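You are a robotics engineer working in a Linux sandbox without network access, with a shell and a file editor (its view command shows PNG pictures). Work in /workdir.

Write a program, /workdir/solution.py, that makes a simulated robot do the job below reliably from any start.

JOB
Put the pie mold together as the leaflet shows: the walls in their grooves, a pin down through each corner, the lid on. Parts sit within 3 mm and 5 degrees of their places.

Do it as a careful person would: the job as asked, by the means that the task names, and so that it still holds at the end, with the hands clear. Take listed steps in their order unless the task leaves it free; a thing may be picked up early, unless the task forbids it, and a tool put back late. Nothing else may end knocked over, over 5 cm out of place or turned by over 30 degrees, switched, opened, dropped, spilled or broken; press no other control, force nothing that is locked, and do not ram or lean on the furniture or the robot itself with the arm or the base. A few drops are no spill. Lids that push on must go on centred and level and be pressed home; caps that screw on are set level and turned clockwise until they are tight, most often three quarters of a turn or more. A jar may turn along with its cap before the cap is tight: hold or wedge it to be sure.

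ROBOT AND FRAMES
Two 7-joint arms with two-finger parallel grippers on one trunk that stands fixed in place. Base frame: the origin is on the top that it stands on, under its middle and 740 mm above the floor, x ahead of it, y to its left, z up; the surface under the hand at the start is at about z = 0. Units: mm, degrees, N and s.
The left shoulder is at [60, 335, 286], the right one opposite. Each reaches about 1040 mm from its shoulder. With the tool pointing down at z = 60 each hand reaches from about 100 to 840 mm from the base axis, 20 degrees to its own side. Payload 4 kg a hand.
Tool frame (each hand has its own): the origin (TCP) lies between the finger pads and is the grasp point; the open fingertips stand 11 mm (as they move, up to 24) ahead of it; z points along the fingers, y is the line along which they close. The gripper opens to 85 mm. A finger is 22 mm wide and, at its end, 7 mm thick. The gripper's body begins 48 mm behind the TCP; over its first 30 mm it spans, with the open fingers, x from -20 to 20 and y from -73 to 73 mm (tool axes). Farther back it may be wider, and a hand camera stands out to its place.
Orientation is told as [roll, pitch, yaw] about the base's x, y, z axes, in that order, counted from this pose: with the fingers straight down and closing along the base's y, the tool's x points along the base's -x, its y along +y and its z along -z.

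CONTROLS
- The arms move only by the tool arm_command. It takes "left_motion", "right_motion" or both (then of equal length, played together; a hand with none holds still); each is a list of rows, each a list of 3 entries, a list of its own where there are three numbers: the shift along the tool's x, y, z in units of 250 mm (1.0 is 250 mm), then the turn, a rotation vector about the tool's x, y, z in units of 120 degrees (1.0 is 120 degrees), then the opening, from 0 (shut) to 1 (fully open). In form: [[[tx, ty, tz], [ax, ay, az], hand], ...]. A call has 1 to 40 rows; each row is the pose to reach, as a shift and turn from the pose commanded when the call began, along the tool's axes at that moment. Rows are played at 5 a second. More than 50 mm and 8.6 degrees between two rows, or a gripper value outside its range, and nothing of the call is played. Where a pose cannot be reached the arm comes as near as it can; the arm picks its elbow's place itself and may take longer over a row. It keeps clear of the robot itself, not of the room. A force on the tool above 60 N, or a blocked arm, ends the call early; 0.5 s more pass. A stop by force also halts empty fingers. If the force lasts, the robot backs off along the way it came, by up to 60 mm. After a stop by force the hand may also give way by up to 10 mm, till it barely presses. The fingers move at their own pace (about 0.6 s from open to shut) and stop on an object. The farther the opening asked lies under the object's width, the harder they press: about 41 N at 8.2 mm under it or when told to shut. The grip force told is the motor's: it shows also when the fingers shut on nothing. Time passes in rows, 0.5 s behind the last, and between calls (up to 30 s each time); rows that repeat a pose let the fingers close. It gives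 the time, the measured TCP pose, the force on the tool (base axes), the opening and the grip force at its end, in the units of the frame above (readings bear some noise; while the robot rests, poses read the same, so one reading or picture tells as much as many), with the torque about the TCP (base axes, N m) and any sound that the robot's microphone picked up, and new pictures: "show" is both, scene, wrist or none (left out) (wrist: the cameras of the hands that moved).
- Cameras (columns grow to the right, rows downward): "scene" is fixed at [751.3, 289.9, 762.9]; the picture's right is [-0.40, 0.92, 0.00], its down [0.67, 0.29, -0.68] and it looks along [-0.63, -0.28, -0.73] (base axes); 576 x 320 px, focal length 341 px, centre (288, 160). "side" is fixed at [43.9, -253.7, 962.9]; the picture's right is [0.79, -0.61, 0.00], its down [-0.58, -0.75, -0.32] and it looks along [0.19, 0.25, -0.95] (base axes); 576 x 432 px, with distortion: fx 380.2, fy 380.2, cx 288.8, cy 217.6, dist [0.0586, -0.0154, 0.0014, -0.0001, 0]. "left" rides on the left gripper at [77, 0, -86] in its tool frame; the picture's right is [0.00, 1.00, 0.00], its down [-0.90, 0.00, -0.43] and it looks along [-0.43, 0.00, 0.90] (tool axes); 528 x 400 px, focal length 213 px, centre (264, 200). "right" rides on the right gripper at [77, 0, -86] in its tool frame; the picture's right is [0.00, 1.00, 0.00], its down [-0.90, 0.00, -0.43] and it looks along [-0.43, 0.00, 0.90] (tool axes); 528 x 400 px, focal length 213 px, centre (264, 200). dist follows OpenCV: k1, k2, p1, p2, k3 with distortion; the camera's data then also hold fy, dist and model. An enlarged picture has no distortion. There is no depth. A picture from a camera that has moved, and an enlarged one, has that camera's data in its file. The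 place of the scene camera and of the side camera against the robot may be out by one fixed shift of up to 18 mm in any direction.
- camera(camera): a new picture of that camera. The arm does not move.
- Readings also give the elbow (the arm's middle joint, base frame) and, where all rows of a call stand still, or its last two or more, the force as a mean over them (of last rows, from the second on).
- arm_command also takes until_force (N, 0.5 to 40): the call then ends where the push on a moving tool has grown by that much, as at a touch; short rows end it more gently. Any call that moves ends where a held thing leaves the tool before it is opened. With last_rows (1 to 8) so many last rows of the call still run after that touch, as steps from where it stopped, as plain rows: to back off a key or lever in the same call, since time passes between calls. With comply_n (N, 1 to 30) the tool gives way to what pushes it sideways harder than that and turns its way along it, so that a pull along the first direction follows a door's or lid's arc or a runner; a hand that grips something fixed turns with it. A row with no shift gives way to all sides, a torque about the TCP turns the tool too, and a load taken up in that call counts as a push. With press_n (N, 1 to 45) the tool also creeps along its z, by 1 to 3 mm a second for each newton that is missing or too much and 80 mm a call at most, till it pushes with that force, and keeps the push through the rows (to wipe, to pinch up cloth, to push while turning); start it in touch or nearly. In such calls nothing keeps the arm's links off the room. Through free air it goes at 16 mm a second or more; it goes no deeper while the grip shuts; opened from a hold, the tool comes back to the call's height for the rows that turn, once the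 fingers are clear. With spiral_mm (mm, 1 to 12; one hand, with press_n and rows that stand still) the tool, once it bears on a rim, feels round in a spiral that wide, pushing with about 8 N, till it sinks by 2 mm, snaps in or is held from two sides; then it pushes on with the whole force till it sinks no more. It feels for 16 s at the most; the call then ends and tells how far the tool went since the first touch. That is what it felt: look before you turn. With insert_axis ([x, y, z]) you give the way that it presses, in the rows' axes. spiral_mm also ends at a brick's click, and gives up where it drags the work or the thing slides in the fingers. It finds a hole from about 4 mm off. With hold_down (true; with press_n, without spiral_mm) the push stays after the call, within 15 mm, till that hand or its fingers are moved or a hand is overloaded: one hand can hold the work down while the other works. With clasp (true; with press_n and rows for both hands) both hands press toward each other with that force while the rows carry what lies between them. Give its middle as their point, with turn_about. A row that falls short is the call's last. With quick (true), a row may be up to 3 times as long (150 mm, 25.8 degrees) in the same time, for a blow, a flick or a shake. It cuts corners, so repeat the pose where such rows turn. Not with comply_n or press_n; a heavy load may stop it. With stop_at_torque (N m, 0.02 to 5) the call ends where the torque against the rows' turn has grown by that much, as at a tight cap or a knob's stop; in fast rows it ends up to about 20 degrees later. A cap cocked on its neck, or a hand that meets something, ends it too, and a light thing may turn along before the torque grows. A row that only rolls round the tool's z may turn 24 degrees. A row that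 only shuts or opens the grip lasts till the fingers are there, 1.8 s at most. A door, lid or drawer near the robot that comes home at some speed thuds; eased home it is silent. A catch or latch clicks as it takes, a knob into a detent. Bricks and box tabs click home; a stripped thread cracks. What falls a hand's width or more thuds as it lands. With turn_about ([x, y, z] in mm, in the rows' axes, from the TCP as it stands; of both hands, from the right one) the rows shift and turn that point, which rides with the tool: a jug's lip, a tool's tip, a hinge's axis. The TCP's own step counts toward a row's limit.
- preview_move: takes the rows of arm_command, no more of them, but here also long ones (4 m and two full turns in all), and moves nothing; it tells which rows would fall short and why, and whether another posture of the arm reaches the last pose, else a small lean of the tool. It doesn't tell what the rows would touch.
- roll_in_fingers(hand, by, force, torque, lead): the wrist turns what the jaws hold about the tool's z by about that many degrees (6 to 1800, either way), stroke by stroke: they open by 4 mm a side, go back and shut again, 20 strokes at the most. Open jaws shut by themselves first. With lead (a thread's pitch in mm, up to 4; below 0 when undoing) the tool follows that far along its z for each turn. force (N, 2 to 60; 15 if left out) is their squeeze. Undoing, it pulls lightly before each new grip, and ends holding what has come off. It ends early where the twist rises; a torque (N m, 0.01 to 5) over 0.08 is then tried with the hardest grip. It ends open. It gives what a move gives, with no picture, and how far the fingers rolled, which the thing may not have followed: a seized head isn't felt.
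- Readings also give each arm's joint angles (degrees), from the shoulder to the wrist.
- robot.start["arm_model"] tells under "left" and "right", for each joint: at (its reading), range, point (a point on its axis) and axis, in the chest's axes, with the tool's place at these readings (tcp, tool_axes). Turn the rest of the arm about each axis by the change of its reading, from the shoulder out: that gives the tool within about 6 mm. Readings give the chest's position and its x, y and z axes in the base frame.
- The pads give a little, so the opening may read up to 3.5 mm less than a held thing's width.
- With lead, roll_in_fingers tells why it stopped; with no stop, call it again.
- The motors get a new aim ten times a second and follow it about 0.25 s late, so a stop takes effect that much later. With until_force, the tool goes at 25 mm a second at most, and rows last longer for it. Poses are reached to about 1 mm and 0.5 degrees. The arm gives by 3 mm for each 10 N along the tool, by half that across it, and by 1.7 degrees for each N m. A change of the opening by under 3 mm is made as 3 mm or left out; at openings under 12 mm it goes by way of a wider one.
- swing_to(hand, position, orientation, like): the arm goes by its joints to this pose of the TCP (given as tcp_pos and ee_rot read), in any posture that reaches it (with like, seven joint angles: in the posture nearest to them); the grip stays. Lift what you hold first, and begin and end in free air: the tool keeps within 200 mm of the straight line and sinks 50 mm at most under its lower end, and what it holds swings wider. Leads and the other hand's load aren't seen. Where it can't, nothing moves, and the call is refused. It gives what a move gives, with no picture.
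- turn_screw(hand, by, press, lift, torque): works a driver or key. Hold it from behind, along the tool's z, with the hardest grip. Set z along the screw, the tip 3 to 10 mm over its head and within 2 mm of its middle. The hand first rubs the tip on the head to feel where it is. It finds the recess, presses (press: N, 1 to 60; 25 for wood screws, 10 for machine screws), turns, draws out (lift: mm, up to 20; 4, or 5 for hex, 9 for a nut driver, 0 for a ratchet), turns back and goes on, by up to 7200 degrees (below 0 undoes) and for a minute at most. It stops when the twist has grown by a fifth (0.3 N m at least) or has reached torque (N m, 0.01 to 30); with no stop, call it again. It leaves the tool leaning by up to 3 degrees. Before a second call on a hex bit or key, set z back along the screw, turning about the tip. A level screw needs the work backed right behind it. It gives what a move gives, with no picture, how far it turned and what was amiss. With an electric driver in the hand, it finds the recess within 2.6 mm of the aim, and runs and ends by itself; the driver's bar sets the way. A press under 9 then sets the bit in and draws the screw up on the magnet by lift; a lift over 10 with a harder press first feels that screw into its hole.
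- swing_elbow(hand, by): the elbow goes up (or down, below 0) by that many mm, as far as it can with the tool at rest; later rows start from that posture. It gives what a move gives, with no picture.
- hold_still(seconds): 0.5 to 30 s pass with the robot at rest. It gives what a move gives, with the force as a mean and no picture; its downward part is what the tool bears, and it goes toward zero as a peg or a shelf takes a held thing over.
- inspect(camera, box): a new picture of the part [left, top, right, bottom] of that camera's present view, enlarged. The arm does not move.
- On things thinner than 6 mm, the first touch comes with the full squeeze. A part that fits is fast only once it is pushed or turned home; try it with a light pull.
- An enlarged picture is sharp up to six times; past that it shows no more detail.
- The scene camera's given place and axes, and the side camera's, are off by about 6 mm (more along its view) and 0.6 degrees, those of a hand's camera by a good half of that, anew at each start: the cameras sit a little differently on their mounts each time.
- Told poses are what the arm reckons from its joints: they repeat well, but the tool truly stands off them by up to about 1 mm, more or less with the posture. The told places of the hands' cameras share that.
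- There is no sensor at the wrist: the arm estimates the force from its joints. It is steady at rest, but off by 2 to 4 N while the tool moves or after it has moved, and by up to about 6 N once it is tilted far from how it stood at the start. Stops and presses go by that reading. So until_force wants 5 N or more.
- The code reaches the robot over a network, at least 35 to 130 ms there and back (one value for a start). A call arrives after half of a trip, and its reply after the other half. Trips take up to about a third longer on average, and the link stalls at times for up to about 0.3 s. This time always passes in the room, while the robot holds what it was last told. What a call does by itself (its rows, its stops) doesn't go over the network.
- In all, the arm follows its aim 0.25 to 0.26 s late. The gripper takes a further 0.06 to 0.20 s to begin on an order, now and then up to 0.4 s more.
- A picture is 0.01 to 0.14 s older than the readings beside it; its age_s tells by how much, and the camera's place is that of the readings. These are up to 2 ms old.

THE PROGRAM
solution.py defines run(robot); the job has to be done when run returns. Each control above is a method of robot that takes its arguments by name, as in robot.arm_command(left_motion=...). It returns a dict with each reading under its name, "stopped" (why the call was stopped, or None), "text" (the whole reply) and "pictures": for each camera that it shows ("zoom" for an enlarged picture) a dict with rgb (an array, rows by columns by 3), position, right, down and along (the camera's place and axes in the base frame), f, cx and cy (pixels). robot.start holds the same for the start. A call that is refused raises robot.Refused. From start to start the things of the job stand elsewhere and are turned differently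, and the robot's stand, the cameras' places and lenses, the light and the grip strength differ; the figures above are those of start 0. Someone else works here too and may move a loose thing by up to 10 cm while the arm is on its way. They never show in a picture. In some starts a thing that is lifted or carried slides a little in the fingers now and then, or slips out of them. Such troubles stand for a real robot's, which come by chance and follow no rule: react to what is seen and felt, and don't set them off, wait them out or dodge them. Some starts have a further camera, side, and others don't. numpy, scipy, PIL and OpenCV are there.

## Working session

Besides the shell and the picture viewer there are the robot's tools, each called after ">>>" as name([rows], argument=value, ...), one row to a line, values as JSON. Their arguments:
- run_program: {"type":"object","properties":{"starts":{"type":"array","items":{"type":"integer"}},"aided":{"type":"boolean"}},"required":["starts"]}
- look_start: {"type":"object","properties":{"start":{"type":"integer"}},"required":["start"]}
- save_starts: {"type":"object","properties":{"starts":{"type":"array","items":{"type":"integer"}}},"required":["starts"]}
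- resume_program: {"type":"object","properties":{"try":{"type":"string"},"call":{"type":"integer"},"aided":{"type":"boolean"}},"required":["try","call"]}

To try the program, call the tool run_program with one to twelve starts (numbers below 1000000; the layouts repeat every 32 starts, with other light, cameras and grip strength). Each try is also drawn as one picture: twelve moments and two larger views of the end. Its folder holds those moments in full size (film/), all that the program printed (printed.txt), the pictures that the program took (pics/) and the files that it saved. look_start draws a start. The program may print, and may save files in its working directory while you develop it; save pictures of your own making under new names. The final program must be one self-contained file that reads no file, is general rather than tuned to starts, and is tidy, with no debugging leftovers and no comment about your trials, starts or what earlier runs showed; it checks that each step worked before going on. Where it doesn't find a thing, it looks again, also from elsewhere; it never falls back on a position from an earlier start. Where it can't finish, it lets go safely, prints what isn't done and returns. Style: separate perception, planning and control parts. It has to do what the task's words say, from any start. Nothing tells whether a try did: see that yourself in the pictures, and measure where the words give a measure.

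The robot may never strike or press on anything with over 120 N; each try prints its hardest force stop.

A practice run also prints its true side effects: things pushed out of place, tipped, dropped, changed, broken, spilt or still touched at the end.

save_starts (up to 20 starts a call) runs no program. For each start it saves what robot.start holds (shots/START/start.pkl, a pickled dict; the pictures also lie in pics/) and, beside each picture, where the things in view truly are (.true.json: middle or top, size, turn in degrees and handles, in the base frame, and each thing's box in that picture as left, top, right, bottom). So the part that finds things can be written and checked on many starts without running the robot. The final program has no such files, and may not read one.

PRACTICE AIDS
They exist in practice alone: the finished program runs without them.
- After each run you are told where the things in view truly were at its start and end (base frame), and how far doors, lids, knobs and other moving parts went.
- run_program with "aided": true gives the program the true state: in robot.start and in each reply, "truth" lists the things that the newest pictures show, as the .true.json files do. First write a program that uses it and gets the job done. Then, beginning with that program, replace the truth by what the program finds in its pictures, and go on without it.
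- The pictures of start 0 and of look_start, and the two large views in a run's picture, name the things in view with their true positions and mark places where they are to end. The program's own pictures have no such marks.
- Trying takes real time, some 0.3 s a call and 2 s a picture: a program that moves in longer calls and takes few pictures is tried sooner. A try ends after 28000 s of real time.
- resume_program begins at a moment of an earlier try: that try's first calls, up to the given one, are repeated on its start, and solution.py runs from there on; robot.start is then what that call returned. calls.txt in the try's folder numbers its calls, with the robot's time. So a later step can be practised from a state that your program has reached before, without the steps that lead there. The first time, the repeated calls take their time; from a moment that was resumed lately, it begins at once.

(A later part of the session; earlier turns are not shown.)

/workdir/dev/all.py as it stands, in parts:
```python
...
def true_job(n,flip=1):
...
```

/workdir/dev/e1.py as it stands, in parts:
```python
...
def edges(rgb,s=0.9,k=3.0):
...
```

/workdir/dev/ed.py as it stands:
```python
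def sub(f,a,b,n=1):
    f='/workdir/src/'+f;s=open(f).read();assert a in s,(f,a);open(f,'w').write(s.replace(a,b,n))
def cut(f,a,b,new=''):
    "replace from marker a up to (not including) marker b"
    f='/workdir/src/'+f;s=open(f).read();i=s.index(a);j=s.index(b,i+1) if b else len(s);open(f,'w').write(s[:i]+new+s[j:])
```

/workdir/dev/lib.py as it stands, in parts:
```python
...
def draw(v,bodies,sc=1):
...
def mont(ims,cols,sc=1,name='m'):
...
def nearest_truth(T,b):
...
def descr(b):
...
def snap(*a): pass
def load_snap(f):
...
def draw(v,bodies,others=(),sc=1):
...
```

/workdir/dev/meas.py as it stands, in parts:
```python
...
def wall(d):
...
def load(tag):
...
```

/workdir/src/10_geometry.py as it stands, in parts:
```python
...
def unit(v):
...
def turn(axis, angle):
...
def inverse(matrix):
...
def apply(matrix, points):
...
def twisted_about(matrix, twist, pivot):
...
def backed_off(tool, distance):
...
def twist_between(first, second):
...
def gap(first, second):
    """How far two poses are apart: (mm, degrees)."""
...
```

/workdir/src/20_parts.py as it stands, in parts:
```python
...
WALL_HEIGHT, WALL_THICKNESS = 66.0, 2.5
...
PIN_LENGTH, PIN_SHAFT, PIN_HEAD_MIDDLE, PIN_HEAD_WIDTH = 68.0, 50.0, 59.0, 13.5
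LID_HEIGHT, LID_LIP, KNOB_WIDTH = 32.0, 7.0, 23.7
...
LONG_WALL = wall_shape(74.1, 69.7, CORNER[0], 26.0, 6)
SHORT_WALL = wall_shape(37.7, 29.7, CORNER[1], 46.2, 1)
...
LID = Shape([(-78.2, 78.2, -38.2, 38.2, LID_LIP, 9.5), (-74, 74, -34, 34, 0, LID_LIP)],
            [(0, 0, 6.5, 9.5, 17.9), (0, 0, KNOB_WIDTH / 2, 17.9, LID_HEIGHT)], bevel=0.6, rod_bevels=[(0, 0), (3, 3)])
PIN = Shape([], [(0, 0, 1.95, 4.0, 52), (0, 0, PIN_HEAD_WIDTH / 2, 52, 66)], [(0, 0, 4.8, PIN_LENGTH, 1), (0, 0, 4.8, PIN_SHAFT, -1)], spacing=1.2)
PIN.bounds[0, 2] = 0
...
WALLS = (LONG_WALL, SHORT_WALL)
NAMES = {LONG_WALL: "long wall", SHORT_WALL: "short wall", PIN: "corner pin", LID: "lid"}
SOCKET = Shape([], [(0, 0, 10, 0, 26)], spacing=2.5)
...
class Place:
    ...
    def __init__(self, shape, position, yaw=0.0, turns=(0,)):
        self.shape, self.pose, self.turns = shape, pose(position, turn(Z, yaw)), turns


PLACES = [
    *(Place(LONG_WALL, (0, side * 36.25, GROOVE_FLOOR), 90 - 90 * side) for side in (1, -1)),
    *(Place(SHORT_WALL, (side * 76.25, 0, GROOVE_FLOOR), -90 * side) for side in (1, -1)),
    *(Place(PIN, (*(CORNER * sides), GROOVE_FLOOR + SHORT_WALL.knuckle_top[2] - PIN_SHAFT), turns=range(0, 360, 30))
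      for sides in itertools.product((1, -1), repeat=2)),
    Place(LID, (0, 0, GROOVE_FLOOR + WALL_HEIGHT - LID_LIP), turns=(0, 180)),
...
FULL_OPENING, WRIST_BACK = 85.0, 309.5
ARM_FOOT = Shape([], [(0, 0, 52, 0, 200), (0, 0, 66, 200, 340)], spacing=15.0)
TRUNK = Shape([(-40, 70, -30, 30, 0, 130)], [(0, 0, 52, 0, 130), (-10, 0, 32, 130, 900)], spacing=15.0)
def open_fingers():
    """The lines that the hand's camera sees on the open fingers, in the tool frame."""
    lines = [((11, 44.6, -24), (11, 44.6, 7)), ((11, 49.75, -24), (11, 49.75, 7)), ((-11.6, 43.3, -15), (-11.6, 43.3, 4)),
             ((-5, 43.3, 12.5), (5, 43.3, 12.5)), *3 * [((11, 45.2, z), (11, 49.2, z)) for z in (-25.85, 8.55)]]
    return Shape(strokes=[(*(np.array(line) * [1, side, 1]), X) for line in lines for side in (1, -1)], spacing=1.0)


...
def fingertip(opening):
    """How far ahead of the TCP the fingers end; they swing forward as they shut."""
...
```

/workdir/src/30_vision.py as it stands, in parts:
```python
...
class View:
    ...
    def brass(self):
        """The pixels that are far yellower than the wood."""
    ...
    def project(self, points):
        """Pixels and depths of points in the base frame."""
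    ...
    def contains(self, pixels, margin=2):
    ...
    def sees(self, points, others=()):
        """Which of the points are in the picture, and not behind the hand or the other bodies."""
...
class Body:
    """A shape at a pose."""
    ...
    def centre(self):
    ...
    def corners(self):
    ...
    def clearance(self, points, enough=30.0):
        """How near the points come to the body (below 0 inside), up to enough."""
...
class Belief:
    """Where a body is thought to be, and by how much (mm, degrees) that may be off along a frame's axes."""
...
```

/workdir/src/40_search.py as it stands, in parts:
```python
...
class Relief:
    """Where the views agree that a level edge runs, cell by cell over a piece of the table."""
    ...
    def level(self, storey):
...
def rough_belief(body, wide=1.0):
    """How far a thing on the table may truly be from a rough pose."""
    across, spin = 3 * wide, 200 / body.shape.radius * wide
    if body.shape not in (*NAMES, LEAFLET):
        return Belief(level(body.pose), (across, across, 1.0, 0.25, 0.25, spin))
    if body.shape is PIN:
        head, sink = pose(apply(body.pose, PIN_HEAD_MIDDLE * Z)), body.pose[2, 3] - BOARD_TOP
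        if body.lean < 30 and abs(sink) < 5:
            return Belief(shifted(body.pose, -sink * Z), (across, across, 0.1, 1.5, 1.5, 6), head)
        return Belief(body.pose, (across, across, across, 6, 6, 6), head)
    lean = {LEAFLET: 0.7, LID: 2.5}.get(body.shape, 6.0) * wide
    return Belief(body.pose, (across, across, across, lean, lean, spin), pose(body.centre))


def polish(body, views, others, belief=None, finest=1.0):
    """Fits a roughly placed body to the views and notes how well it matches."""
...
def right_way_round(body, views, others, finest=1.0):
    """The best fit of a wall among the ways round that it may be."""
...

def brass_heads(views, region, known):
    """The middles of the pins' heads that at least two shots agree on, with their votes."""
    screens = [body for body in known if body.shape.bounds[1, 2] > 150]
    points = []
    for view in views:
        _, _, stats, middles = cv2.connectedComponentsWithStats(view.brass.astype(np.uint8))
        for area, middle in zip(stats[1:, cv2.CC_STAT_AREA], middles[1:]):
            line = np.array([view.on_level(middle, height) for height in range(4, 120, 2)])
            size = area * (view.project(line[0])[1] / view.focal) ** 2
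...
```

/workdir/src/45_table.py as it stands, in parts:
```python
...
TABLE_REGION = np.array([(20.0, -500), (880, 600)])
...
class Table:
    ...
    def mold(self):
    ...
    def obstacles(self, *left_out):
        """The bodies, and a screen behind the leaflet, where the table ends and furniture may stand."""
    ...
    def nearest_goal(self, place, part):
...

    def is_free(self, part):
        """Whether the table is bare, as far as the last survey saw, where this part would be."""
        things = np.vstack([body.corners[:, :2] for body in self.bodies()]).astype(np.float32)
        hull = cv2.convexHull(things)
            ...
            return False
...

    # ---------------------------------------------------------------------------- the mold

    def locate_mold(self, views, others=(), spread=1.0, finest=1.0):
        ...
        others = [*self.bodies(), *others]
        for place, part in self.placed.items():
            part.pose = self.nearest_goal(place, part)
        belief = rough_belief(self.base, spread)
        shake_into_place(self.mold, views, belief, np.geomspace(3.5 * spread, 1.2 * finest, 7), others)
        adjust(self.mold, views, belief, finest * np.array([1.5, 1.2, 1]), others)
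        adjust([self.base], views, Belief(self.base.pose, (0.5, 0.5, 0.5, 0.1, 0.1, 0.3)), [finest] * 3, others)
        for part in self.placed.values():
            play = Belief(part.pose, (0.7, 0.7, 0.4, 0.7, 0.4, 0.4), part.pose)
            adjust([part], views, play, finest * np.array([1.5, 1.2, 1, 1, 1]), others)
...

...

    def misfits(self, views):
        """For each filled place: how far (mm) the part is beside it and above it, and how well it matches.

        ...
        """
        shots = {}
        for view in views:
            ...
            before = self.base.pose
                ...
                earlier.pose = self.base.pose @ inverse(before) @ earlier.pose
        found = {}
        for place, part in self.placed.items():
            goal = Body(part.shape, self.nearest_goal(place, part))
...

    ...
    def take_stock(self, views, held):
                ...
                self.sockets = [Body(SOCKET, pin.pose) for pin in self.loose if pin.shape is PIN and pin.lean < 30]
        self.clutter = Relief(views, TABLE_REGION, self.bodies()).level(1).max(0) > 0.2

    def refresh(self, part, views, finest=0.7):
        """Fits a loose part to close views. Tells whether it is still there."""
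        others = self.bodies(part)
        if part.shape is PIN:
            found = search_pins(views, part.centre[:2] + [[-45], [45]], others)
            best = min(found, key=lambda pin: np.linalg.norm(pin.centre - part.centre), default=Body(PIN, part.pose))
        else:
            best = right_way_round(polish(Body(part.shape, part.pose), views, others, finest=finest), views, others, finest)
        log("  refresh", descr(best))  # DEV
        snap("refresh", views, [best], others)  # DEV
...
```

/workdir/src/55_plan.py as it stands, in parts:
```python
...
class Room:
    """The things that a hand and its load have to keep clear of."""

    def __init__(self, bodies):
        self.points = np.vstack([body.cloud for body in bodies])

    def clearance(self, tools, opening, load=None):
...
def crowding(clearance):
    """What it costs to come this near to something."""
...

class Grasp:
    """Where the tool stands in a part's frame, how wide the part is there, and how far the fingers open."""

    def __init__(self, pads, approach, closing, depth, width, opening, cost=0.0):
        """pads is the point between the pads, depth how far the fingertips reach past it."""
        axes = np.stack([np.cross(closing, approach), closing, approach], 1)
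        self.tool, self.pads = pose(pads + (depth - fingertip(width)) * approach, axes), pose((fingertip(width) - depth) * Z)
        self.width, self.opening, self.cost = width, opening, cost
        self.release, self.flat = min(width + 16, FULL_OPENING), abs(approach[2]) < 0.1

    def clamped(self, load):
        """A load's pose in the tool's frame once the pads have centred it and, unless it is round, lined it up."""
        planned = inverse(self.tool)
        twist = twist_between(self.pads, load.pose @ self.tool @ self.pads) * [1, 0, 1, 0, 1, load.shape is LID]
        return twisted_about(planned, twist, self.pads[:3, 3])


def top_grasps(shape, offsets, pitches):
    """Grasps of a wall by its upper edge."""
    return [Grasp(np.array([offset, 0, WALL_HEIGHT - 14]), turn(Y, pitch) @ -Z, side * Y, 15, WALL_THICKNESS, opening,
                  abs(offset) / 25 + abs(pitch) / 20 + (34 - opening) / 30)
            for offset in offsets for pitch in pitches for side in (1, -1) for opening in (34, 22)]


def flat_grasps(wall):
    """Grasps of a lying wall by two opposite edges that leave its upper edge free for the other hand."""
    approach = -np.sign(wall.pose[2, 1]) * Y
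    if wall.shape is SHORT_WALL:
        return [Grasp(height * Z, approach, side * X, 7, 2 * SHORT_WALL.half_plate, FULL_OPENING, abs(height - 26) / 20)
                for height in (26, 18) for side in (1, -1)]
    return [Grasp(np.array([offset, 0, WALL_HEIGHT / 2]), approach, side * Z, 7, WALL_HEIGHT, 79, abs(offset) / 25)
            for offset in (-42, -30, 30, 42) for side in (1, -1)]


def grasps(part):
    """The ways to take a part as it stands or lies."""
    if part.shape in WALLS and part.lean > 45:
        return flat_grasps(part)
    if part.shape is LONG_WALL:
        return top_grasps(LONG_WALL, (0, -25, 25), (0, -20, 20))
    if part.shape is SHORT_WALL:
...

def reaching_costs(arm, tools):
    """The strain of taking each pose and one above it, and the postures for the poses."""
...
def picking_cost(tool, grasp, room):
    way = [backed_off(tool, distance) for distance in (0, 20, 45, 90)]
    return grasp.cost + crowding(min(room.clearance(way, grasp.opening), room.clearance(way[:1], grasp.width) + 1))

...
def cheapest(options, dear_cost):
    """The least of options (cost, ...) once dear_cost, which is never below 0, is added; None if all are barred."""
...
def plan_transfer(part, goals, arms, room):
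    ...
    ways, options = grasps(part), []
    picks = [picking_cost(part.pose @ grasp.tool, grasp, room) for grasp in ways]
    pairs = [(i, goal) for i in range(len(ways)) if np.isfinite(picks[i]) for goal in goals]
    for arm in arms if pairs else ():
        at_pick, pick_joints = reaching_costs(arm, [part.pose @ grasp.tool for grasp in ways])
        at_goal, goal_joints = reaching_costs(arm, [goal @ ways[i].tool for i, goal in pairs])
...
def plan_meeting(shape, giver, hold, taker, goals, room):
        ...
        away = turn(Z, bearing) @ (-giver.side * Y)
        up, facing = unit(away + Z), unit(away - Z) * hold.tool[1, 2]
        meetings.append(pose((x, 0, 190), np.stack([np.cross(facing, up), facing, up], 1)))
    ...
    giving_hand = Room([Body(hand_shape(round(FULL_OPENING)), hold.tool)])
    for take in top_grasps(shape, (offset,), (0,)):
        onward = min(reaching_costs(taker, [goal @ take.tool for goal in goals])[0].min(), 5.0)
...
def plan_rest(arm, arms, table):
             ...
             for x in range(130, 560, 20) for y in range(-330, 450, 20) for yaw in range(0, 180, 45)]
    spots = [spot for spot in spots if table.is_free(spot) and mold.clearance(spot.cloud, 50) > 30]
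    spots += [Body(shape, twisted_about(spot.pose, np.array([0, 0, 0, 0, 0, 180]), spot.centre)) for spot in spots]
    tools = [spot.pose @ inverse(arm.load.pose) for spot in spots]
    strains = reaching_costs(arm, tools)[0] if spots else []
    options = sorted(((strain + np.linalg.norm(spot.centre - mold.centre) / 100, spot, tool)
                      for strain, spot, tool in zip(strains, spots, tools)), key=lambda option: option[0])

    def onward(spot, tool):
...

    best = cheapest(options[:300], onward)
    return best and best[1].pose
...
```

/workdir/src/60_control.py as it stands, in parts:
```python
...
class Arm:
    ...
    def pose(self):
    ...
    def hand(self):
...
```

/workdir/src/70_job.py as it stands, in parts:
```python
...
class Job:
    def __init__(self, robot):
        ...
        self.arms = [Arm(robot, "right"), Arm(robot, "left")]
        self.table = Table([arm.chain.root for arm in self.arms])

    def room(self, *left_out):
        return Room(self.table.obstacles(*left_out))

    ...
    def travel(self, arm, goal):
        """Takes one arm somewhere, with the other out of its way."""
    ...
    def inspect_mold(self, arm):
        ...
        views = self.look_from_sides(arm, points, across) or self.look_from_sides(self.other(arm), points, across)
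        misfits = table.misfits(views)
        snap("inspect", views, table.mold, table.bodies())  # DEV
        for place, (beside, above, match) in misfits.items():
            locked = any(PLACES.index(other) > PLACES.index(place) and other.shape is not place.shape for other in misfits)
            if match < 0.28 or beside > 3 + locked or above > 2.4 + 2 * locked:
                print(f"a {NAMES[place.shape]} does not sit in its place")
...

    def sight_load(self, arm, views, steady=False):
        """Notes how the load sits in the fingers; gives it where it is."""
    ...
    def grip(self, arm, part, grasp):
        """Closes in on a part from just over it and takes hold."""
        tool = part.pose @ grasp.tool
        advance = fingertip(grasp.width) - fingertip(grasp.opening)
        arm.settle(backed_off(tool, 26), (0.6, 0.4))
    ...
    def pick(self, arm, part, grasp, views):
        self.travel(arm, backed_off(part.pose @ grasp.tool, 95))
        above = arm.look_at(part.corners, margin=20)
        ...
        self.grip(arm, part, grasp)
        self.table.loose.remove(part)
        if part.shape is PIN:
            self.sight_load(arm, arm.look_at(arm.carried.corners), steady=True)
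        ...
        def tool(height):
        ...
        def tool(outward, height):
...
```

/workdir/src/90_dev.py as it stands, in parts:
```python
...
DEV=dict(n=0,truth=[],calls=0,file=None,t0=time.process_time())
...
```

```bash
cd /workdir && grep -v snap runs/022_start12/log.txt | cut -c1-300
```

```text
   3   0 root [  59.83 -330.01    0.  ] [ 59.97 329.99   0.  ] [ -4.7   0.3  -4.8  37.6   0.2 108.3  89.9]
   6   0   travel left 26 [ 260. -330.  170.] [ 74.  63.   3.  26.  -3.  91. -72.] 
  12   0 az 0 yaw 180 z 60 blocked at 110 left hand would fall short: row 6 (row 6: the arm would meet the robot's body; short by 4.0 mm and 0.0 degrees; no clear posture reaches the last pose from here; it does with the tool turned by [-11.0, 11.0, 0.0] degrees about the
  19   0 az 0 yaw 180 z 150 blocked at 102 left hand would fall short: row 5 (row 5: the arm would meet the other arm; short by 5.0 mm and 0.0 degrees; no clear posture reaches the last pose from here; it does with the tool turned by [-11.0, 11.0, 0.0] degrees about the ba
  21   0   travel left 14 [ 260. -330.  170.] [72. 64. -8. 26.  7. 91. 15.] 
  26   0 az 0 yaw 90 z 60 blocked at 118 left hand would fall short: row 6 (row 6: the arm would meet the robot's body; short by 13.0 mm and 0.0 degrees; no clear posture reaches the last pose from here; it does with the tool turned by [-11.0, 11.0, 0.0] degrees about th
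  32   0 az 0 yaw 90 z 150 blocked at 110 left hand would fall short: row 4 (row 4: the arm would meet the robot's body; short by 10.0 mm and 0.0 degrees; no clear posture reaches the last pose from here; it does with the tool turned by [-11.0, 11.0, 0.0] degrees about th
  36   0   travel left 18 [ 233. -230.  170.] [ 80.  44.  15.  67. -11.  70. -96.] 
  43   0 az 30 yaw 180 z 60 blocked at 102 left hand would fall short: row 6 (row 6: the arm would meet the robot's body; short by 14.0 mm and 0.0 degrees; no clear posture reaches the last pose from here; it does with the tool turned by [-14.0, 4.0, 0.0] degrees about the
  49   0 az 30 yaw 180 z 150 blocked at 110 left hand would fall short: row 4 (row 4: the arm would meet the other arm; short by 4.0 mm and 0.0 degrees; no clear posture reaches the last pose from here; it does with the tool turned by [-14.0, 4.0, 0.0] degrees about the bas
  51   0   travel left 14 [ 233. -230.  170.] [ 69.  44.  -7.  67.   6.  70. -17.] 
  56   0 az 30 yaw 90 z 60 blocked at 118 left hand would fall short: row 6 (row 6: the arm would meet the robot's body; short by 10.0 mm and 0.0 degrees; no clear posture reaches the last pose from here; it does with the tool turned by [-14.0, 4.0, 0.0] degrees about the
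  61   0 az 30 yaw 90 z 150 blocked at 118 left hand would fall short: row 4 (row 4: the arm would meet the other arm; short by 5.0 mm and 0.0 degrees; no clear posture reaches the last pose from here; it does with the tool turned by [-14.0, 4.0, 0.0] degrees about the bas
  64   0   travel left 19 [ 128. -142.  170.] [  98.   31.   26.   93.  -15.   59. -138.] 
  71   0 az 70 yaw 180 z 60 blocked at 102 left hand would fall short: row 6 (row 6: the arm would meet the other arm; short by 9.0 mm and 0.0 degrees; no clear posture reaches the last pose from here; it does with the tool turned by [-14.0, -6.0, 0.0] degrees about the ba
  77   0 az 70 yaw 180 z 150 blocked at 110 left hand would fall short: row 4 (row 4: the arm would meet the other arm; short by 10.0 mm and 0.0 degrees; no clear posture reaches the last pose from here; it does with the tool turned by [-14.0, -6.0, 0.0] degrees about the b
  79   0   travel left 14 [ 128. -142.  170.] [ 84.  30.   3.  92.  -2.  58. -60.] 
  84   0 az 70 yaw 90 z 60 blocked at 118 left hand would fall short: row 6 (row 6: the arm would meet the robot's body; short by 4.0 mm and 0.0 degrees; no clear posture reaches the last pose from here; it does with the tool turned by [-14.0, -6.0, 0.0] degrees about the
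  89   0 az 70 yaw 90 z 150 blocked at 118 left hand would fall short: row 4 (row 4: the arm would meet the other arm; short by 8.0 mm and 0.0 degrees; no clear posture reaches the last pose from here; it does with the tool turned by [-14.0, -6.0, 0.0] degrees about the ba
```

```bash
cd /workdir && for s in 3 5; do echo "== $s"; grep -vE "snap|load held|mounts" runs/021_start$s/log.txt | grep -B4 -A4 "SETBACK the" | sed -E 's/ +/ /g; s/\[ /[/g' | cut -c1-165; done
```

```text
== 3
 70 33 hover lid 0.67 [334.5 -14.9 20.4] yaw=4.9 lean=4.7 <[-0.5 -0.9 -1.6] 1 t5>
 70 34 final lid 0.68 [334.6 -15.2 21.1] yaw=4.9 lean=4.7 <[-0.4 -1.2 -0.9] 1 t5>
 73 34 feel False [-0.4 0.2 -0. ] [-0.5 0.8 -0.7]
 75 34 grip left 23.5 [0. 1.4 0.4]
 76 38 SETBACK there is no room to put a lid down
 77 38 feel False [-0.3 0.7 0.1] [0.6 0.5 -1.4]
 80 38 travel left 11 [341. 135. 365.] [33. 13. 7. 83. -8. 98. -27.] 
 86 38 travel left 11 [396. 314. 341.] [22. 3. 21. 97. -1. 80. -60.] 
 92 38 travel left 10 [265. 299. 341.] [23. -15. 11. 113. 3. 82. -133.] 
--
 144 67 search mold [(np.float64(0.38990685412263437), array([263.8 , 80.27, 4.17]))]
 144 68 find ['pin 0.80 [211. -78.7 42.2] yaw=0.4 lean=1.8 <[0. 0.3 0.2] 0 t2>', 'pin 0.77 [275.6 -78.8 42.1] yaw=0.1 lean=1.8 <[-0.4 0.2 0.1] 0 t2>', 'pin 0.43 [290
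 144 78 find ['long 0.57 [289.1 443. 31.2] yaw=-3.4 lean=0.7 <[-0.9 -1. -1.8] 1 t0>', 'long 0.39 [387.2 247.3 40. ] yaw=-88.8 lean=1.0 <[-0.8 0.3 -1. ] 0 t0>']
 144 87 find ['short 0.58 [78.3 -154.8 34.7] yaw=134.0 lean=1.2 <[-0.7 1.2 1.7] -0 t0>', 'short 0.53 [172.1 -279. 34.7] yaw=168.1 lean=0.9 <[-0.9 1. 1.7] 0 t0>']
 144 91 SETBACK there is no room to put a lid down
 146 91 travel left 6 [341. 135. 365.] [22. 14. -8. 82. -6. 97. -30.] 
 152 92 travel left 11 [396. 314. 341.] [10. 4. 8. 97. -0. 80. -62.] 
 158 92 travel left 10 [265. 299. 341.] [7. -14. -1. 112. -0. 82. -128.] 
 165 92 travel left 23 [146. 161. 324.] [58. -26. -12. 123. 4. 71. -40.] 
--
 463 178 feel False [-0.4 -0.4 -1. ] [0.1 1.5 -1.1]
 465 178 grip left 2.8 [-0.7 0.5 0.4]
 468 178 stopped left stopped in row 12 (left hand): the held thing left the tool; the commanded pose is now the measured one [207.6 -100.8 169. ] [-0.7 0.6 0.5]
 468 178 travel left 26 [264. 172. 161.] [74. 28. 6. 97. -4. 55. 10.] stopped in row 12 (left hand): the held thing left the tool; the commanded pose is now the meas
 468 178 SETBACK the left arm was stopped: stopped in row 12 (left hand): the held thing left the tool; the commanded pose is now the measured one
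 472 178 travel left 14 [341. 135. 365.] [50. 14. 30. 83. -12. 99. -21.] 
 478 178 travel left 12 [396. 314. 341.] [42. 4. 42. 97. -2. 80. -59.] 
 484 178 travel left 10 [265. 299. 341.] [41. -17. 22. 113. 7. 83. -141.] 
 490 178 travel left 11 [159. 86. 324.] [65. 3. -15. 103. 10. 86. -142.] 
--
 547 202 feel False [0.1 0.4 -0.6] [-1.9 -1.1 0.4]
 549 202 grip left 2.8 [-1.6 0. 1.2]
 552 202 stopped left stopped in row 1 (left hand): the held thing left the tool; the commanded pose is now the measured one [198.7 -143.9 109.8] [1. -0.1 0.8]
 552 202 travel left 19 [267. 174. 161.] [73. 37. -0. 93. -0. 50. -11.] stopped in row 1 (left hand): the held thing left the tool; the commanded pose is now the mea
 552 202 SETBACK the left arm was stopped: stopped in row 1 (left hand): the held thing left the tool; the commanded pose is now the measured one
 557 202 travel left 12 [341. 135. 365.] [41. 13. 17. 83. -10. 98. -24.] 
 563 202 travel left 11 [396. 314. 341.] [31. 3. 31. 97. -2. 80. -60.] 
 569 202 travel left 10 [265. 299. 341.] [33. -16. 17. 113. 5. 82. -137.] 
 575 202 travel left 11 [159. 86. 324.] [59. 3. -22. 103. 11. 86. -142.] 
== 5
 280 56 final short 0.69 [270.9 -237.4 32.7] yaw=-174.4 lean=0.4 <[-1.1 -0.4 -0.3] -0 t0>
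 283 56 feel False [-0. 0.2 -0.3] [-1.5 -0.7 0. ]
 285 56 grip left 2.8 [-1.5 -0.6 0.2]
 286 56 stopped left stopped in row 4 (left hand): the held thing left the tool; the commanded pose is now the measured one [270.8 -233.3 93.2] [0.6 0.2 -0.8]
 286 56 SETBACK the left arm was stopped: stopped in row 4 (left hand): the held thing left the tool; the commanded pose is now the measured one
 291 56 travel left 10 [403. 66. 343.] [70. 20. 49. 81. -15. 86. -83.] 
 297 56 travel left 11 [464. 338. 327.] [49. 29. 68. 82. -12. 89. -103.] 
 303 56 travel left 7 [267. 306. 343.] [76. -26. 41. 113. 17. 87. -158.] 
 309 56 travel left 11 [166. 88. 327.] [95. 2. 18. 103. 10. 86. -139.] 
--
 780 165 feel False [0.5 -0.1 0. ] [-2.4 1.2 2. ]
 782 165 grip right 23.7 [-2.3 1. 2.4]
 785 165 stopped right stopped in row 5 (right hand): the held thing left the tool; the commanded pose is now the measured one [267.3 -16.8 145.6] [-0.5 -0.6 3.4]
 785 165 travel right 10 [207. 120. 149.] [74. 22. 22. 114. -11. 46. -50.] stopped in row 5 (right hand): the held thing left the tool; the commanded pose is now the
 785 165 SETBACK the right arm was stopped: stopped in row 5 (right hand): the held thing left the tool; the commanded pose is now the measured one
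 789 165 travel right 7 [143. -171. 323.] [93. -15. 5. 118. 15. 84. -120.] 
 795 165 travel right 7 [164. 39. 323.] [87. 19. 8. 83. 7. 90. -140.] 
 801 165 travel right 7 [401. 61. 341.] [55. 29. 12. 62. -6. 90. -105.] 
 807 165 travel right 7 [401. -159. 341.] [40. 10. 16. 90. -3. 81. -84.] 
```

```bash
cd /workdir && cat > /tmp/e.py <<'EOF'
exec(open('/workdir/dev/ed.py').read())
sub('20_parts.py','(0, 0, 52, 0, 200), (0, 0, 66, 200, 340)','(0, 0, 57, 0, 200), (0, 0, 66, 200, 340)')
sub('20_parts.py','''    lines = [((11, 44.6, -24), (11, 44.6, 7)), ((11, 49.75, -24), (11, 49.75, 7)), ((-11.6, 43.3, -15), (-11.6, 43.3, 4)),
             ((-5, 43.3, 12.5), (5, 43.3, 12.5)), *3 * [((11, 45.2, z), (11, 49.2, z)) for z in (-25.85, 8.55)]]''','''    lines = [((10.4, 44.6, -24), (10.4, 44.6, 7)), ((10.4, 49.75, -24), (10.4, 49.75, 7)), ((-12.2, 43.3, -15), (-12.2, 43.3, 4)),
             ((-5.6, 43.3, 12.5), (4.4, 43.3, 12.5)), *3 * [((10.4, 45.2, z), (10.4, 49.2, z)) for z in (-25.85, 8.55)]]''')
sub('20_parts.py','(0, 0, PIN_HEAD_WIDTH / 2, 52, 66)], [(0, 0, 4.8, PIN_LENGTH, 1), (0, 0, 4.8, PIN_SHAFT, -1)]','(0, 0, 6.6, 52, 66)], [(0, 0, 5.2, PIN_LENGTH, 1), (0, 0, 5.2, PIN_SHAFT, -1)]')
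cut('55_plan.py','class Grasp:','def reaching_costs','''class Grasp:
    """Where the tool stands in a part's frame, how wide the part is there, and how far the fingers open."""

    def __init__(self, pads, approach, closing, depth, width, opening, cost=0.0, lean=0.0, flat=False):
        """pads is the point between the pads, depth how far the fingertips reach past it.

        With lean the hand comes in that much askew, and the part leans over to it as the fingers shut.
        A flat grasp serves only to pass a lying wall to the other hand.
        """
        axes = np.stack([np.cross(closing, approach), closing, approach], 1)
        self.tool, self.pads = pose(pads + (depth - fingertip(width)) * approach, axes), pose((fingertip(width) - depth) * Z)
        self.entry = self.tool @ self.pads @ pose(axes=turn(X, lean)) @ inverse(self.pads)
        self.width, self.opening, self.cost, self.flat = width, opening, cost, flat
        self.release = min(width + 16, FULL_OPENING)

    def clamped(self, load):
        """A load's pose in the tool's frame once the pads have centred it and, unless it is round, lined it up."""
        planned = inverse(self.tool)
        twist = twist_between(self.pads, load.pose @ self.tool @ self.pads) * [1, 0, 1, 0, 1, load.shape is LID]
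        return twisted_about(planned, twist, self.pads[:3, 3])


def top_grasps(offsets, pitches=(0,), leans=(0,)):
    """Grasps of a wall by its upper edge."""
    return [Grasp(np.array([offset, 0, WALL_HEIGHT - 14]), turn(Y, pitch) @ -Z, side * Y, 15, WALL_THICKNESS, opening,
                  abs(offset) / 25 + abs(pitch) / 20 + abs(lean) / 5 + (34 - opening) / 30, lean)
            for offset, pitch, lean, side, opening in itertools.product(offsets, pitches, leans, (1, -1), (34, 22))]


def flat_grasps(wall):
    """Grasps of a lying wall by two opposite edges that leave its upper edge free for the other hand."""
    down = -np.sign(wall.pose[2, 1]) * Y
    if wall.shape is SHORT_WALL:
        holds = [(height * Z, X, 2 * SHORT_WALL.half_plate, FULL_OPENING, abs(height - 26) / 20) for height in (26, 18)]
    else:
        holds = [(np.array([offset, 0, WALL_HEIGHT / 2]), Z, WALL_HEIGHT, 79, abs(offset) / 25) for offset in (-42, -30, 30, 42)]
    return [Grasp(pads, turn(closing, pitch) @ down, side * closing, 7, width, opening, cost + abs(pitch) / 6, flat=True)
            for pads, closing, width, opening, cost in holds for side in (1, -1) for pitch in (0, -12, 12, -22, 22)]


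def pin_grasps(pin):
    """Grasps of a pin by its head. The hand leans only to its camera's side, so that the point stays in view."""
    def grasp(closing, pitch, depth, opening, cost):
        return Grasp(PIN_HEAD_MIDDLE * Z, turn(closing, -pitch) @ -Z, closing, depth, PIN_HEAD_WIDTH, opening, cost)

    if pin.lean < 30:
        return [grasp(turn(Z, yaw) @ Y, pitch, 7.5 - pitch / 6, 38, pitch / 8) for yaw in range(0, 360, 30) for pitch in (0, 14)]
    across = unit(np.cross(pin.pose[2, :3], Z))
    return [grasp(across, pitch, 1.0, opening, abs(pitch - 45) / 20 + (34 - opening) / 20) for pitch in (35, 45, 55, 65) for opening in (34, 22)]


def grasps(part):
    """The ways to take a part as it stands or lies."""
    if part.shape in WALLS and part.lean > 45:
        return flat_grasps(part)
    if part.shape is LONG_WALL:
        return top_grasps((0, -25, 25), (0, -20, 20)) + top_grasps((0, -25, 25), leans=(-12, 12))
    if part.shape is SHORT_WALL:
        return top_grasps((0,), (0, -11, 11, -20, 20)) + top_grasps((0,), (0, -11, 11), (-12, 12))
    if part.shape is LID:
        return [Grasp((LID_HEIGHT - 8) * Z, -Z, turn(Z, yaw) @ Y, 10, KNOB_WIDTH, 50, 0.3 * (yaw % 90 != 0)) for yaw in range(0, 360, 45)]
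    return pin_grasps(part)


''')
sub('55_plan.py','picks = [picking_cost(part.pose @ grasp.tool, grasp, room) for grasp in ways]','picks = [picking_cost(part.pose @ grasp.entry, grasp, room) for grasp in ways]')
sub('55_plan.py','reaching_costs(arm, [part.pose @ grasp.tool for grasp in ways])','reaching_costs(arm, [part.pose @ grasp.entry for grasp in ways])')
sub('55_plan.py','top_grasps(shape, (offset,), (0,))','top_grasps([offset])')
sub('55_plan.py','unit(away - Z) * hold.tool[1, 2]','unit(away - Z) * np.sign(hold.tool[1, 2])')
sub('70_job.py','''        tool = part.pose @ grasp.tool
        advance''','''        tool = part.pose @ grasp.entry
        advance''')
sub('70_job.py','backed_off(part.pose @ grasp.tool, 95)','backed_off(part.pose @ grasp.entry, 95)')
# failed grasps
sub('55_plan.py','''    """The things that a hand and its load have to keep clear of."""

    def __init__(self, bodies):
        self.points = np.vstack([body.cloud for body in bodies])
''','''    """The things that a hand and its load have to keep clear of, and the tool poses at which a grasp has failed."""

    def __init__(self, bodies, failed=()):
        self.points, self.failed = np.vstack([body.cloud for body in bodies]), failed
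''')
sub('55_plan.py','''    return grasp.cost + crowding(min(''','''    failures = sum((np.array(gap(tool, failed)) < (8, 6)).all() for failed in room.failed)
    return grasp.cost + 4 * failures + crowding(min(''')
sub('70_job.py','Room(self.table.obstacles(*left_out))','Room(self.table.obstacles(*left_out), self.failed_grasps)')
sub('70_job.py','''for arm in self.arms])

    def room''','''for arm in self.arms])
        self.failed_grasps = []

    def room''')
sub('70_job.py','''        self.travel(arm, backed_off(part.pose @ grasp.entry, 95))
''','''        self.failed_grasps.append(part.pose @ grasp.entry)
        self.travel(arm, backed_off(part.pose @ grasp.entry, 95))
''')
sub('70_job.py','''        self.table.loose.remove(part)
''','''        self.failed_grasps.pop()
        self.table.loose.remove(part)
''')
# pins: refresh from the known pose
cut('45_table.py','        others = self.bodies(part)\n        if part.shape is PIN:','        log("  refresh"','''        others = self.bodies(part)
        best = right_way_round(polish(Body(part.shape, part.pose), views, others, finest=finest), views, others, finest)
        if part.shape is PIN:
            best.match = shows_brass(views, best, others)
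''')
sub('40_search.py','def brass_heads(','''def shows_brass(views, pin, others):
    """The share of the views in which the pin's head, where they can see it, looks like brass."""
    head = apply(pin.pose, [PIN_HEAD_MIDDLE * Z])
    shares = []
    for view in views:
        spots = head + 3.5 * np.array([X, -X, Y, -Y]) @ view.shot.pose[:3, :3].T
        x, y = view.project(spots[view.sees(spots, others)])[0].round().astype(int).T
        shares += list(view.brass[y, x])
    return np.mean(shares) if shares else 0.0


def brass_heads(''')
sub('40_search.py','if body.lean < 30 and abs(sink) < 5:','if body.lean < 30 and -15 < sink < 6:')
EOF
python /tmp/e.py; (python dev/all.py $(seq 0 15) > /tmp/o1 2>&1 &  python dev/all.py $(seq 16 31) > /tmp/o2 2>&1; wait); cat /tmp/o1 /tmp/o2 | grep -v "\[\]$"
cat > /tmp/a.py <<'EOF'
exec(open('/workdir/dev/lib.py').read())
log=lambda *a:None
out=[]
for s in (4,12,2,3,5,7):
  for f in sorted(glob.glob('/workdir/runs/021_start%d/*_refresh.pkl'%s)):
    ex=pickle.load(open(f,'rb'))['extra']
    if ex['bodies'][0][0]!='PIN': continue
    views,bodies,others,T=load_snap(f);t,_=nearest_truth(T,bodies[0])
    b=Body(PIN,pose(np.array(t['centre'])-34*Z+np.random.randn(3)*[1.2,1.2,0]));polish(b,views,others,finest=0.7)
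    out.append('%.1f/%.2f/%.2f'%(np.linalg.norm(b.centre-t['centre']),b.match,shows_brass(views,b,others)))
print(*out)
EOF
python /tmp/a.py
```

```text
1  ['pin@[176. 291.] t2 [6. 7. 6. 7.]']
3  ['lid@[335. -14.] t5 [inf]']
4  ['short@[ 127. -229.] t0 [8.]']
5  ['pin@[176. 290.] t2 [6. 7. 6. 7.]']
7  ['long@[258. 468.] t90 [8.]']
8  ['short@[ 104. -203.] t0 [7.]']
9  ['long@[353. 455.] t90 [8.]']
10  ['long@[321. 343.] t0 [9.]']
14  ['pin@[167. 297.] t2 [6. 7. 6. 7.]']
15  ['short@[  75. -238.] t0 [21.]', 'pin@[176. 291.] t2 [6. 7. 6. 7.]']
19  ['long@[307. 408.] t96 [9.]', 'short@[ 258. -343.] t80 [18.]']
23  ['long@[268. 482.] t90 [9.]']
24  ['short@[ 143. -246.] t80 [inf]']
26  ['pin@[176. 291.] t2 [6. 7. 6. 7.]']
30  ['pin@[176. 291.] t2 [6. 7. 6. 7.]']
31  ['short@[ 239. -265.] t72 [22.]', 'short@[ 200. -251.] t93 [inf]']
1.1/0.86/0.75 0.8/0.88/0.88 1.0/0.86/1.00 0.6/0.83/1.00 0.5/0.87/0.75 0.5/0.85/0.88 0.5/0.86/0.88 1.3/0.78/1.00 0.9/0.81/0.75 1.2/0.76/1.00 0.7/0.75/0.75 0.5/0.78/1.00 0.7/0.78/0.75 1.3/0.69/0.88 1.0/0.71/1.00 0.6/0.80/1.00 0.9/0.84/0.75 1.6/0.82/0.88 0.8/0.81/1.00 0.8/0.87/1.00 1.4/0.69/0.75 0.5/0.80/0.75 1.5/0.79/1.00 0.6/0.77/0.75 0.5/0.84/1.00
```

```bash
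cd /workdir && cat > /tmp/a.py <<'EOF'
exec(open('/workdir/dev/all.py').read().split("if __name__")[0])
for n,k in ((15,75),(31,239)):
  job=true_job(n);t=job.table
  for part in [b for b in t.loose if b.shape is SHORT_WALL and abs(b.centre[0]-k)<2]:
    room=job.room(part);print(n,descr(part))
    rows=[]
    for g in grasps(part):
        tool=part.pose@g.entry
        near=min(t.obstacles(part),key=lambda o:Room([o]).clearance([tool],g.opening))
        r=[reaching_costs(a,[tool])[0][0] for a in job.arms]
        rows.append((picking_cost(tool,g,room)+min(r),tool[:3,2],'pick %.1f'%picking_cost(tool,g,room),np.round([room.clearance([backed_off(tool,d)],g.opening) for d in (0,20,45,90)],1),np.round(r,1),near.centre.round()))
    for r in sorted(rows,key=lambda r:r[0])[:5]: print('  ',*r[1:])
EOF
python /tmp/a.py
```

```text
15 short c=[  75. -238.   33.] yaw=-156.0 tilt=0.0
   [-0.09 -0.27 -0.96] pick 17.6 [ 2.2  2.4  8.3 13.4] [inf 0.3] [  60. -330.  170.]
   [-0.09 -0.27 -0.96] pick 20.4 [ 1.9  3.3 10.3 15.6] [inf 0.3] [  60. -330.  170.]
   [ 0.  0. -1.] pick inf [-18.7 -11.7 -11.7 -12. ] [inf 0.4] [  60. -330.  170.]
   [ 0.  0. -1.] pick inf [-18.7 -11.7 -11.7 -12. ] [inf 0.4] [  60. -330.  170.]
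   [ 0.  0. -1.] pick inf [-19.  -20.  -18.3 -20. ] [inf 0.4] [  60. -330.  170.]
31 short c=[ 239. -265.   17.] yaw=19.0 tilt=72.0
   [-0.21  0.61 -0.77] pick 18.9 [ 5.7 25.2 30.  30. ] [0.4 inf] [ 200. -251.   11.]
   [-0.21  0.61 -0.77] pick 18.9 [ 5.7 25.2 30.  30. ] [2.6 inf] [ 200. -251.   11.]
   [-0.1   0.29 -0.95] pick inf [ 2.8 22.7 30.  30. ] [inf inf] [ 200. -251.   11.]
   [-0.03  0.1  -0.99] pick inf [ 2.4 22.4 30.  30. ] [inf inf] [ 200. -251.   11.]
   [-0.16  0.47 -0.87] pick inf [ 2.8 22.6 30.  30. ] [inf inf] [ 200. -251.   11.]
```

```bash
cd /workdir && cat > /tmp/e.py <<'EOF'
exec(open('/workdir/dev/ed.py').read())
sub('55_plan.py','top_grasps((0,), (0, -11, 11), (-12, 12))','top_grasps((0,), (0, -11, 11), (-12, 12, -21, 21))')
sub('55_plan.py','''side * closing, 7, width, opening, cost + abs(pitch) / 6, flat=True)
            for pads, closing, width, opening, cost in holds for side in (1, -1) for pitch in (0, -12, 12, -22, 22)]''','''side * closing, depth, width, opening, cost + abs(pitch) / 6 + 7 - depth, flat=True)
            for pads, closing, width, opening, cost in holds for side in (1, -1) for pitch in (0, -12, 12, -22, 22) for depth in (7, 3.5)]''')
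sub('20_parts.py','''        self.shape, self.pose, self.turns = shape, pose(position, turn(Z, yaw)), turns
''','''        self.shape, self.pose, self.turns = shape, pose(position, turn(Z, yaw)), turns

    @property
    def footing(self):
        """The places that have to be filled before this one."""
        earlier = [place for place in PLACES[:PLACES.index(self)] if place.shape is not self.shape]
        return [place for place in earlier if self.shape is not PIN or place.pose[:2, 3] @ self.pose[:2, 3] > 0]
''')
cut('45_table.py','    def is_free(','    # -------','''    def roughness(self, part):
        """How much of the table under the part showed edges in the last survey; infinite where the table may have ended."""
        low, high = part.shape.bounds + [[-6], [6]]
        spread = np.stack(np.meshgrid(*(np.arange(a, b + 3, 4.0) for a, b in zip(low, high))), -1).reshape(-1, 3)
        x, y = np.round((apply(part.pose, spread)[:, :2] - TABLE_REGION[0]) / Relief.CELL).astype(int).T
        inside = min(x.min(), y.min()) >= 0 and x.max() < self.clutter.shape[1] and y.max() < self.clutter.shape[0]
        return self.clutter[y, x].mean() if inside else np.inf

    def free_sockets(self):
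        return [socket for socket in self.sockets if all(socket.clearance(part.cloud) > 0 for part in self.loose)]

''')
sub('45_table.py','''        self.clutter = Relief(views, TABLE_REGION, self.bodies()).level(1).max(0) > 0.2
''','''        edges = Relief(views, TABLE_REGION, self.bodies()).level(1).max(0) > 0.2
        things = (np.vstack([body.corners[:, :2] for body in self.bodies()]) - TABLE_REGION[0]) / Relief.CELL
        between = cv2.fillConvexPoly(np.zeros(edges.shape, np.uint8), cv2.convexHull(things.astype(np.int32)), 1)
        self.clutter = np.where(between, edges, np.inf)
''')
sub('55_plan.py','''    spots = [spot for spot in spots if table.is_free(spot) and mold.clearance(spot.cloud, 50) > 30]
''','''    spots = [spot for spot in spots if np.isfinite(table.roughness(spot)) and mold.clearance(spot.cloud, 50) > 30]
''')
sub('55_plan.py','''    options = sorted(((strain + np.linalg.norm(spot.centre - mold.centre) / 100, spot, tool)
                      for strain, spot, tool in zip(strains, spots, tools)), key=lambda option: option[0])
''','''    options = [(strain + np.linalg.norm(spot.centre - mold.centre) / 100 + 40 * table.roughness(spot) ** 0.5, spot, tool)
               for strain, spot, tool in zip(strains, spots, tools)]
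''')
sub('55_plan.py','cheapest(options[:300], onward)','cheapest(options, onward)')
cut('45_table.py','    def misfits(','        shots = {}','''    def sits_in(self, place, part):
        """Whether the part is where it belongs. Pins, and what later parts hold in place, are given more slack."""
        goal = Body(part.shape, self.nearest_goal(place, part))
        rises = [part.centre - goal.centre] if part.shape is PIN else part.corners - goal.corners
        slack = 1.5 * (part.shape is PIN or any(place in later.footing for later in self.placed))
        log("  sits", descr(part), (part.centre - goal.centre)[:2].round(1), np.max(rises, 0)[2].round(1))  # DEV
        return np.linalg.norm((part.centre - goal.centre)[:2]) < 3 + slack and np.abs(rises)[:, 2].max() < 2.6 + slack

    def adopt(self):
        """Counts the loose parts that turn out to sit in their places as placed, and those that lack their footing as loose."""
        for place in PLACES:
            if not all(earlier in self.placed for earlier in place.footing):
                self.loose += [self.placed.pop(place)] if place in self.placed else []
            elif place not in self.placed:
                for part in self.loose:
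                    if part.shape is place.shape and gap(self.nearest_goal(place, part), part.pose)[0] < 8 and self.sits_in(place, part):
                        self.placed[place] = part
                        self.loose.remove(part)
                        break

    def check_mold(self, views):
        """Fits each placed part on its own; one that is not in its place counts as loose from then on.

        Each shot is first brought into line with the mold, so that the arm's own errors drop out.
        """
''')
cut('45_table.py','        found = {}\n','    # -------','''        for place, part in self.placed.items():
            goal = Body(part.shape, self.nearest_goal(place, part))
            polish(part, views, self.bodies(), Belief(goal.pose, (1.5, 1.5, 2.5, 2, 2, 1), pose(goal.centre)), 0.7)
        for place in [place for place, part in self.placed.items() if not self.sits_in(place, part) or part.match < 0.28]:
            print(f"a {NAMES[place.shape]} may not be in its place")
            self.loose.append(self.placed.pop(place))

''')
cut('70_job.py','        misfits = table.misfits(views)','    def sight_load','''        snap("inspect", views, table.mold, table.bodies())  # DEV
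        table.check_mold(views)

''')
open('/tmp/dummy','w')
EOF
python /tmp/e.py; grep -h "misfit" runs/021_start*/log.txt | sed -E 's/ +/ /g; s/\[ /[/g' | awk '{k=$4; n=split($0,a,"["); split(a[n],b,/[] ]/); if(b[1]>mx[k])mx[k]=b[1]; if(b[2]>mz[k])mz[k]=b[2]; if(!(k in mn)||$5<mn[k])mn[k]=$5; c[k]++} END{for(k in c) print k,c[k],"max beside",mx[k],"max above",mz[k],"min match",mn[k]}'; grep -h "misfit" runs/021_start*/log.txt | sed -E 's/ +/ /g; s/\[ /[/g' | awk '$5<0.4' | cut -c1-140 | head
```

```text
lid 6 max beside 0.8 max above 0.3 min match 0.65
short 84 max beside 1.2 max above 1.6 min match 0.42
long 112 max beside 1.4 max above 2. min match 0.41
pin 88 max beside 1.6 max above 0.1 min match 0.55
```

```bash
cd /workdir && cat > /tmp/a.py <<'EOF'
exec(open('/workdir/dev/lib.py').read())
ims=[]
for s in (4,2):
  for f in sorted(glob.glob('/workdir/runs/021_start%d/*.pkl'%s)):
    if 'survey' in f: continue
    d=pickle.load(open(f,'rb'));ex=d['extra']
    if ex['bodies'][0][0] not in('LID',) and 'inspect' not in f: continue
    views,bodies,others,T=load_snap(f)
    for so in [o for o in others if o.shape is SOCKET]:
        if any(o.shape is PIN and np.linalg.norm(o.centre-so.centre)<40 for o in others): continue
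        for v in views:
            p=apply(so.pose,[[0,0,26]]);c,dep=v.project(p);c=c[0].astype(int);sc=v.focal/dep[0]
            if v.contains(c,35) and sc>2.2 and v.sees(p)[0]:
                im=draw(v,[so],sc=4);ims.append(im[4*c[1]-140:4*c[1]+140,4*c[0]-140:4*c[0]+140]);print(round(sc,2),end=' ')
mont(ims[:6],6)
EOF
python /tmp/a.py
```

```text
Traceback (most recent call last):
  File "/tmp/a.py", line 15, in <module>
    mont(ims[:6],6)
    ~~~~^^^^^^^^^^^
  File "<string>", line 26, in mont
ValueError: max() iterable argument is empty
```

View /workdir/dev/m.png

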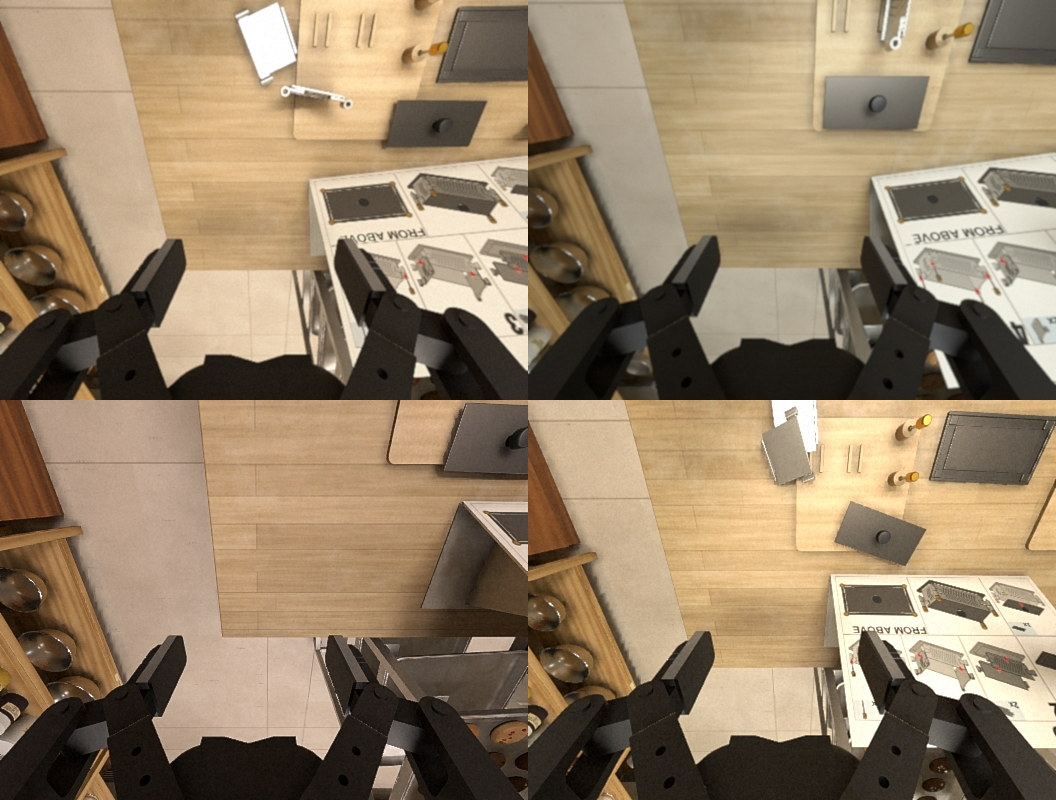

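```bash
cd /workdir && sed -i 's/v.contains(c,35) and sc>2.2/v.contains(c,25) and sc>1.5/; s/4\*c\[1\]-140:4\*c\[1\]+140,4\*c\[0\]-140:4\*c\[0\]+140/4*c[1]-100:4*c[1]+100,4*c[0]-100:4*c[0]+100/; s/for s in (4,2):/for s in (4,2,7):/; s/ims\[:6\],6/ims[::max(1,len(ims)\/\/8)][:8],8/' /tmp/a.py && python /tmp/a.py
```

```text
1.55 1.92 2.07 1.59 1.76 1.91 2.05 1.53 1.56 1.73 1.51 1.52 1.57 1.6 1.51 1.55 1.51 1.59 1.61 1.51 
```

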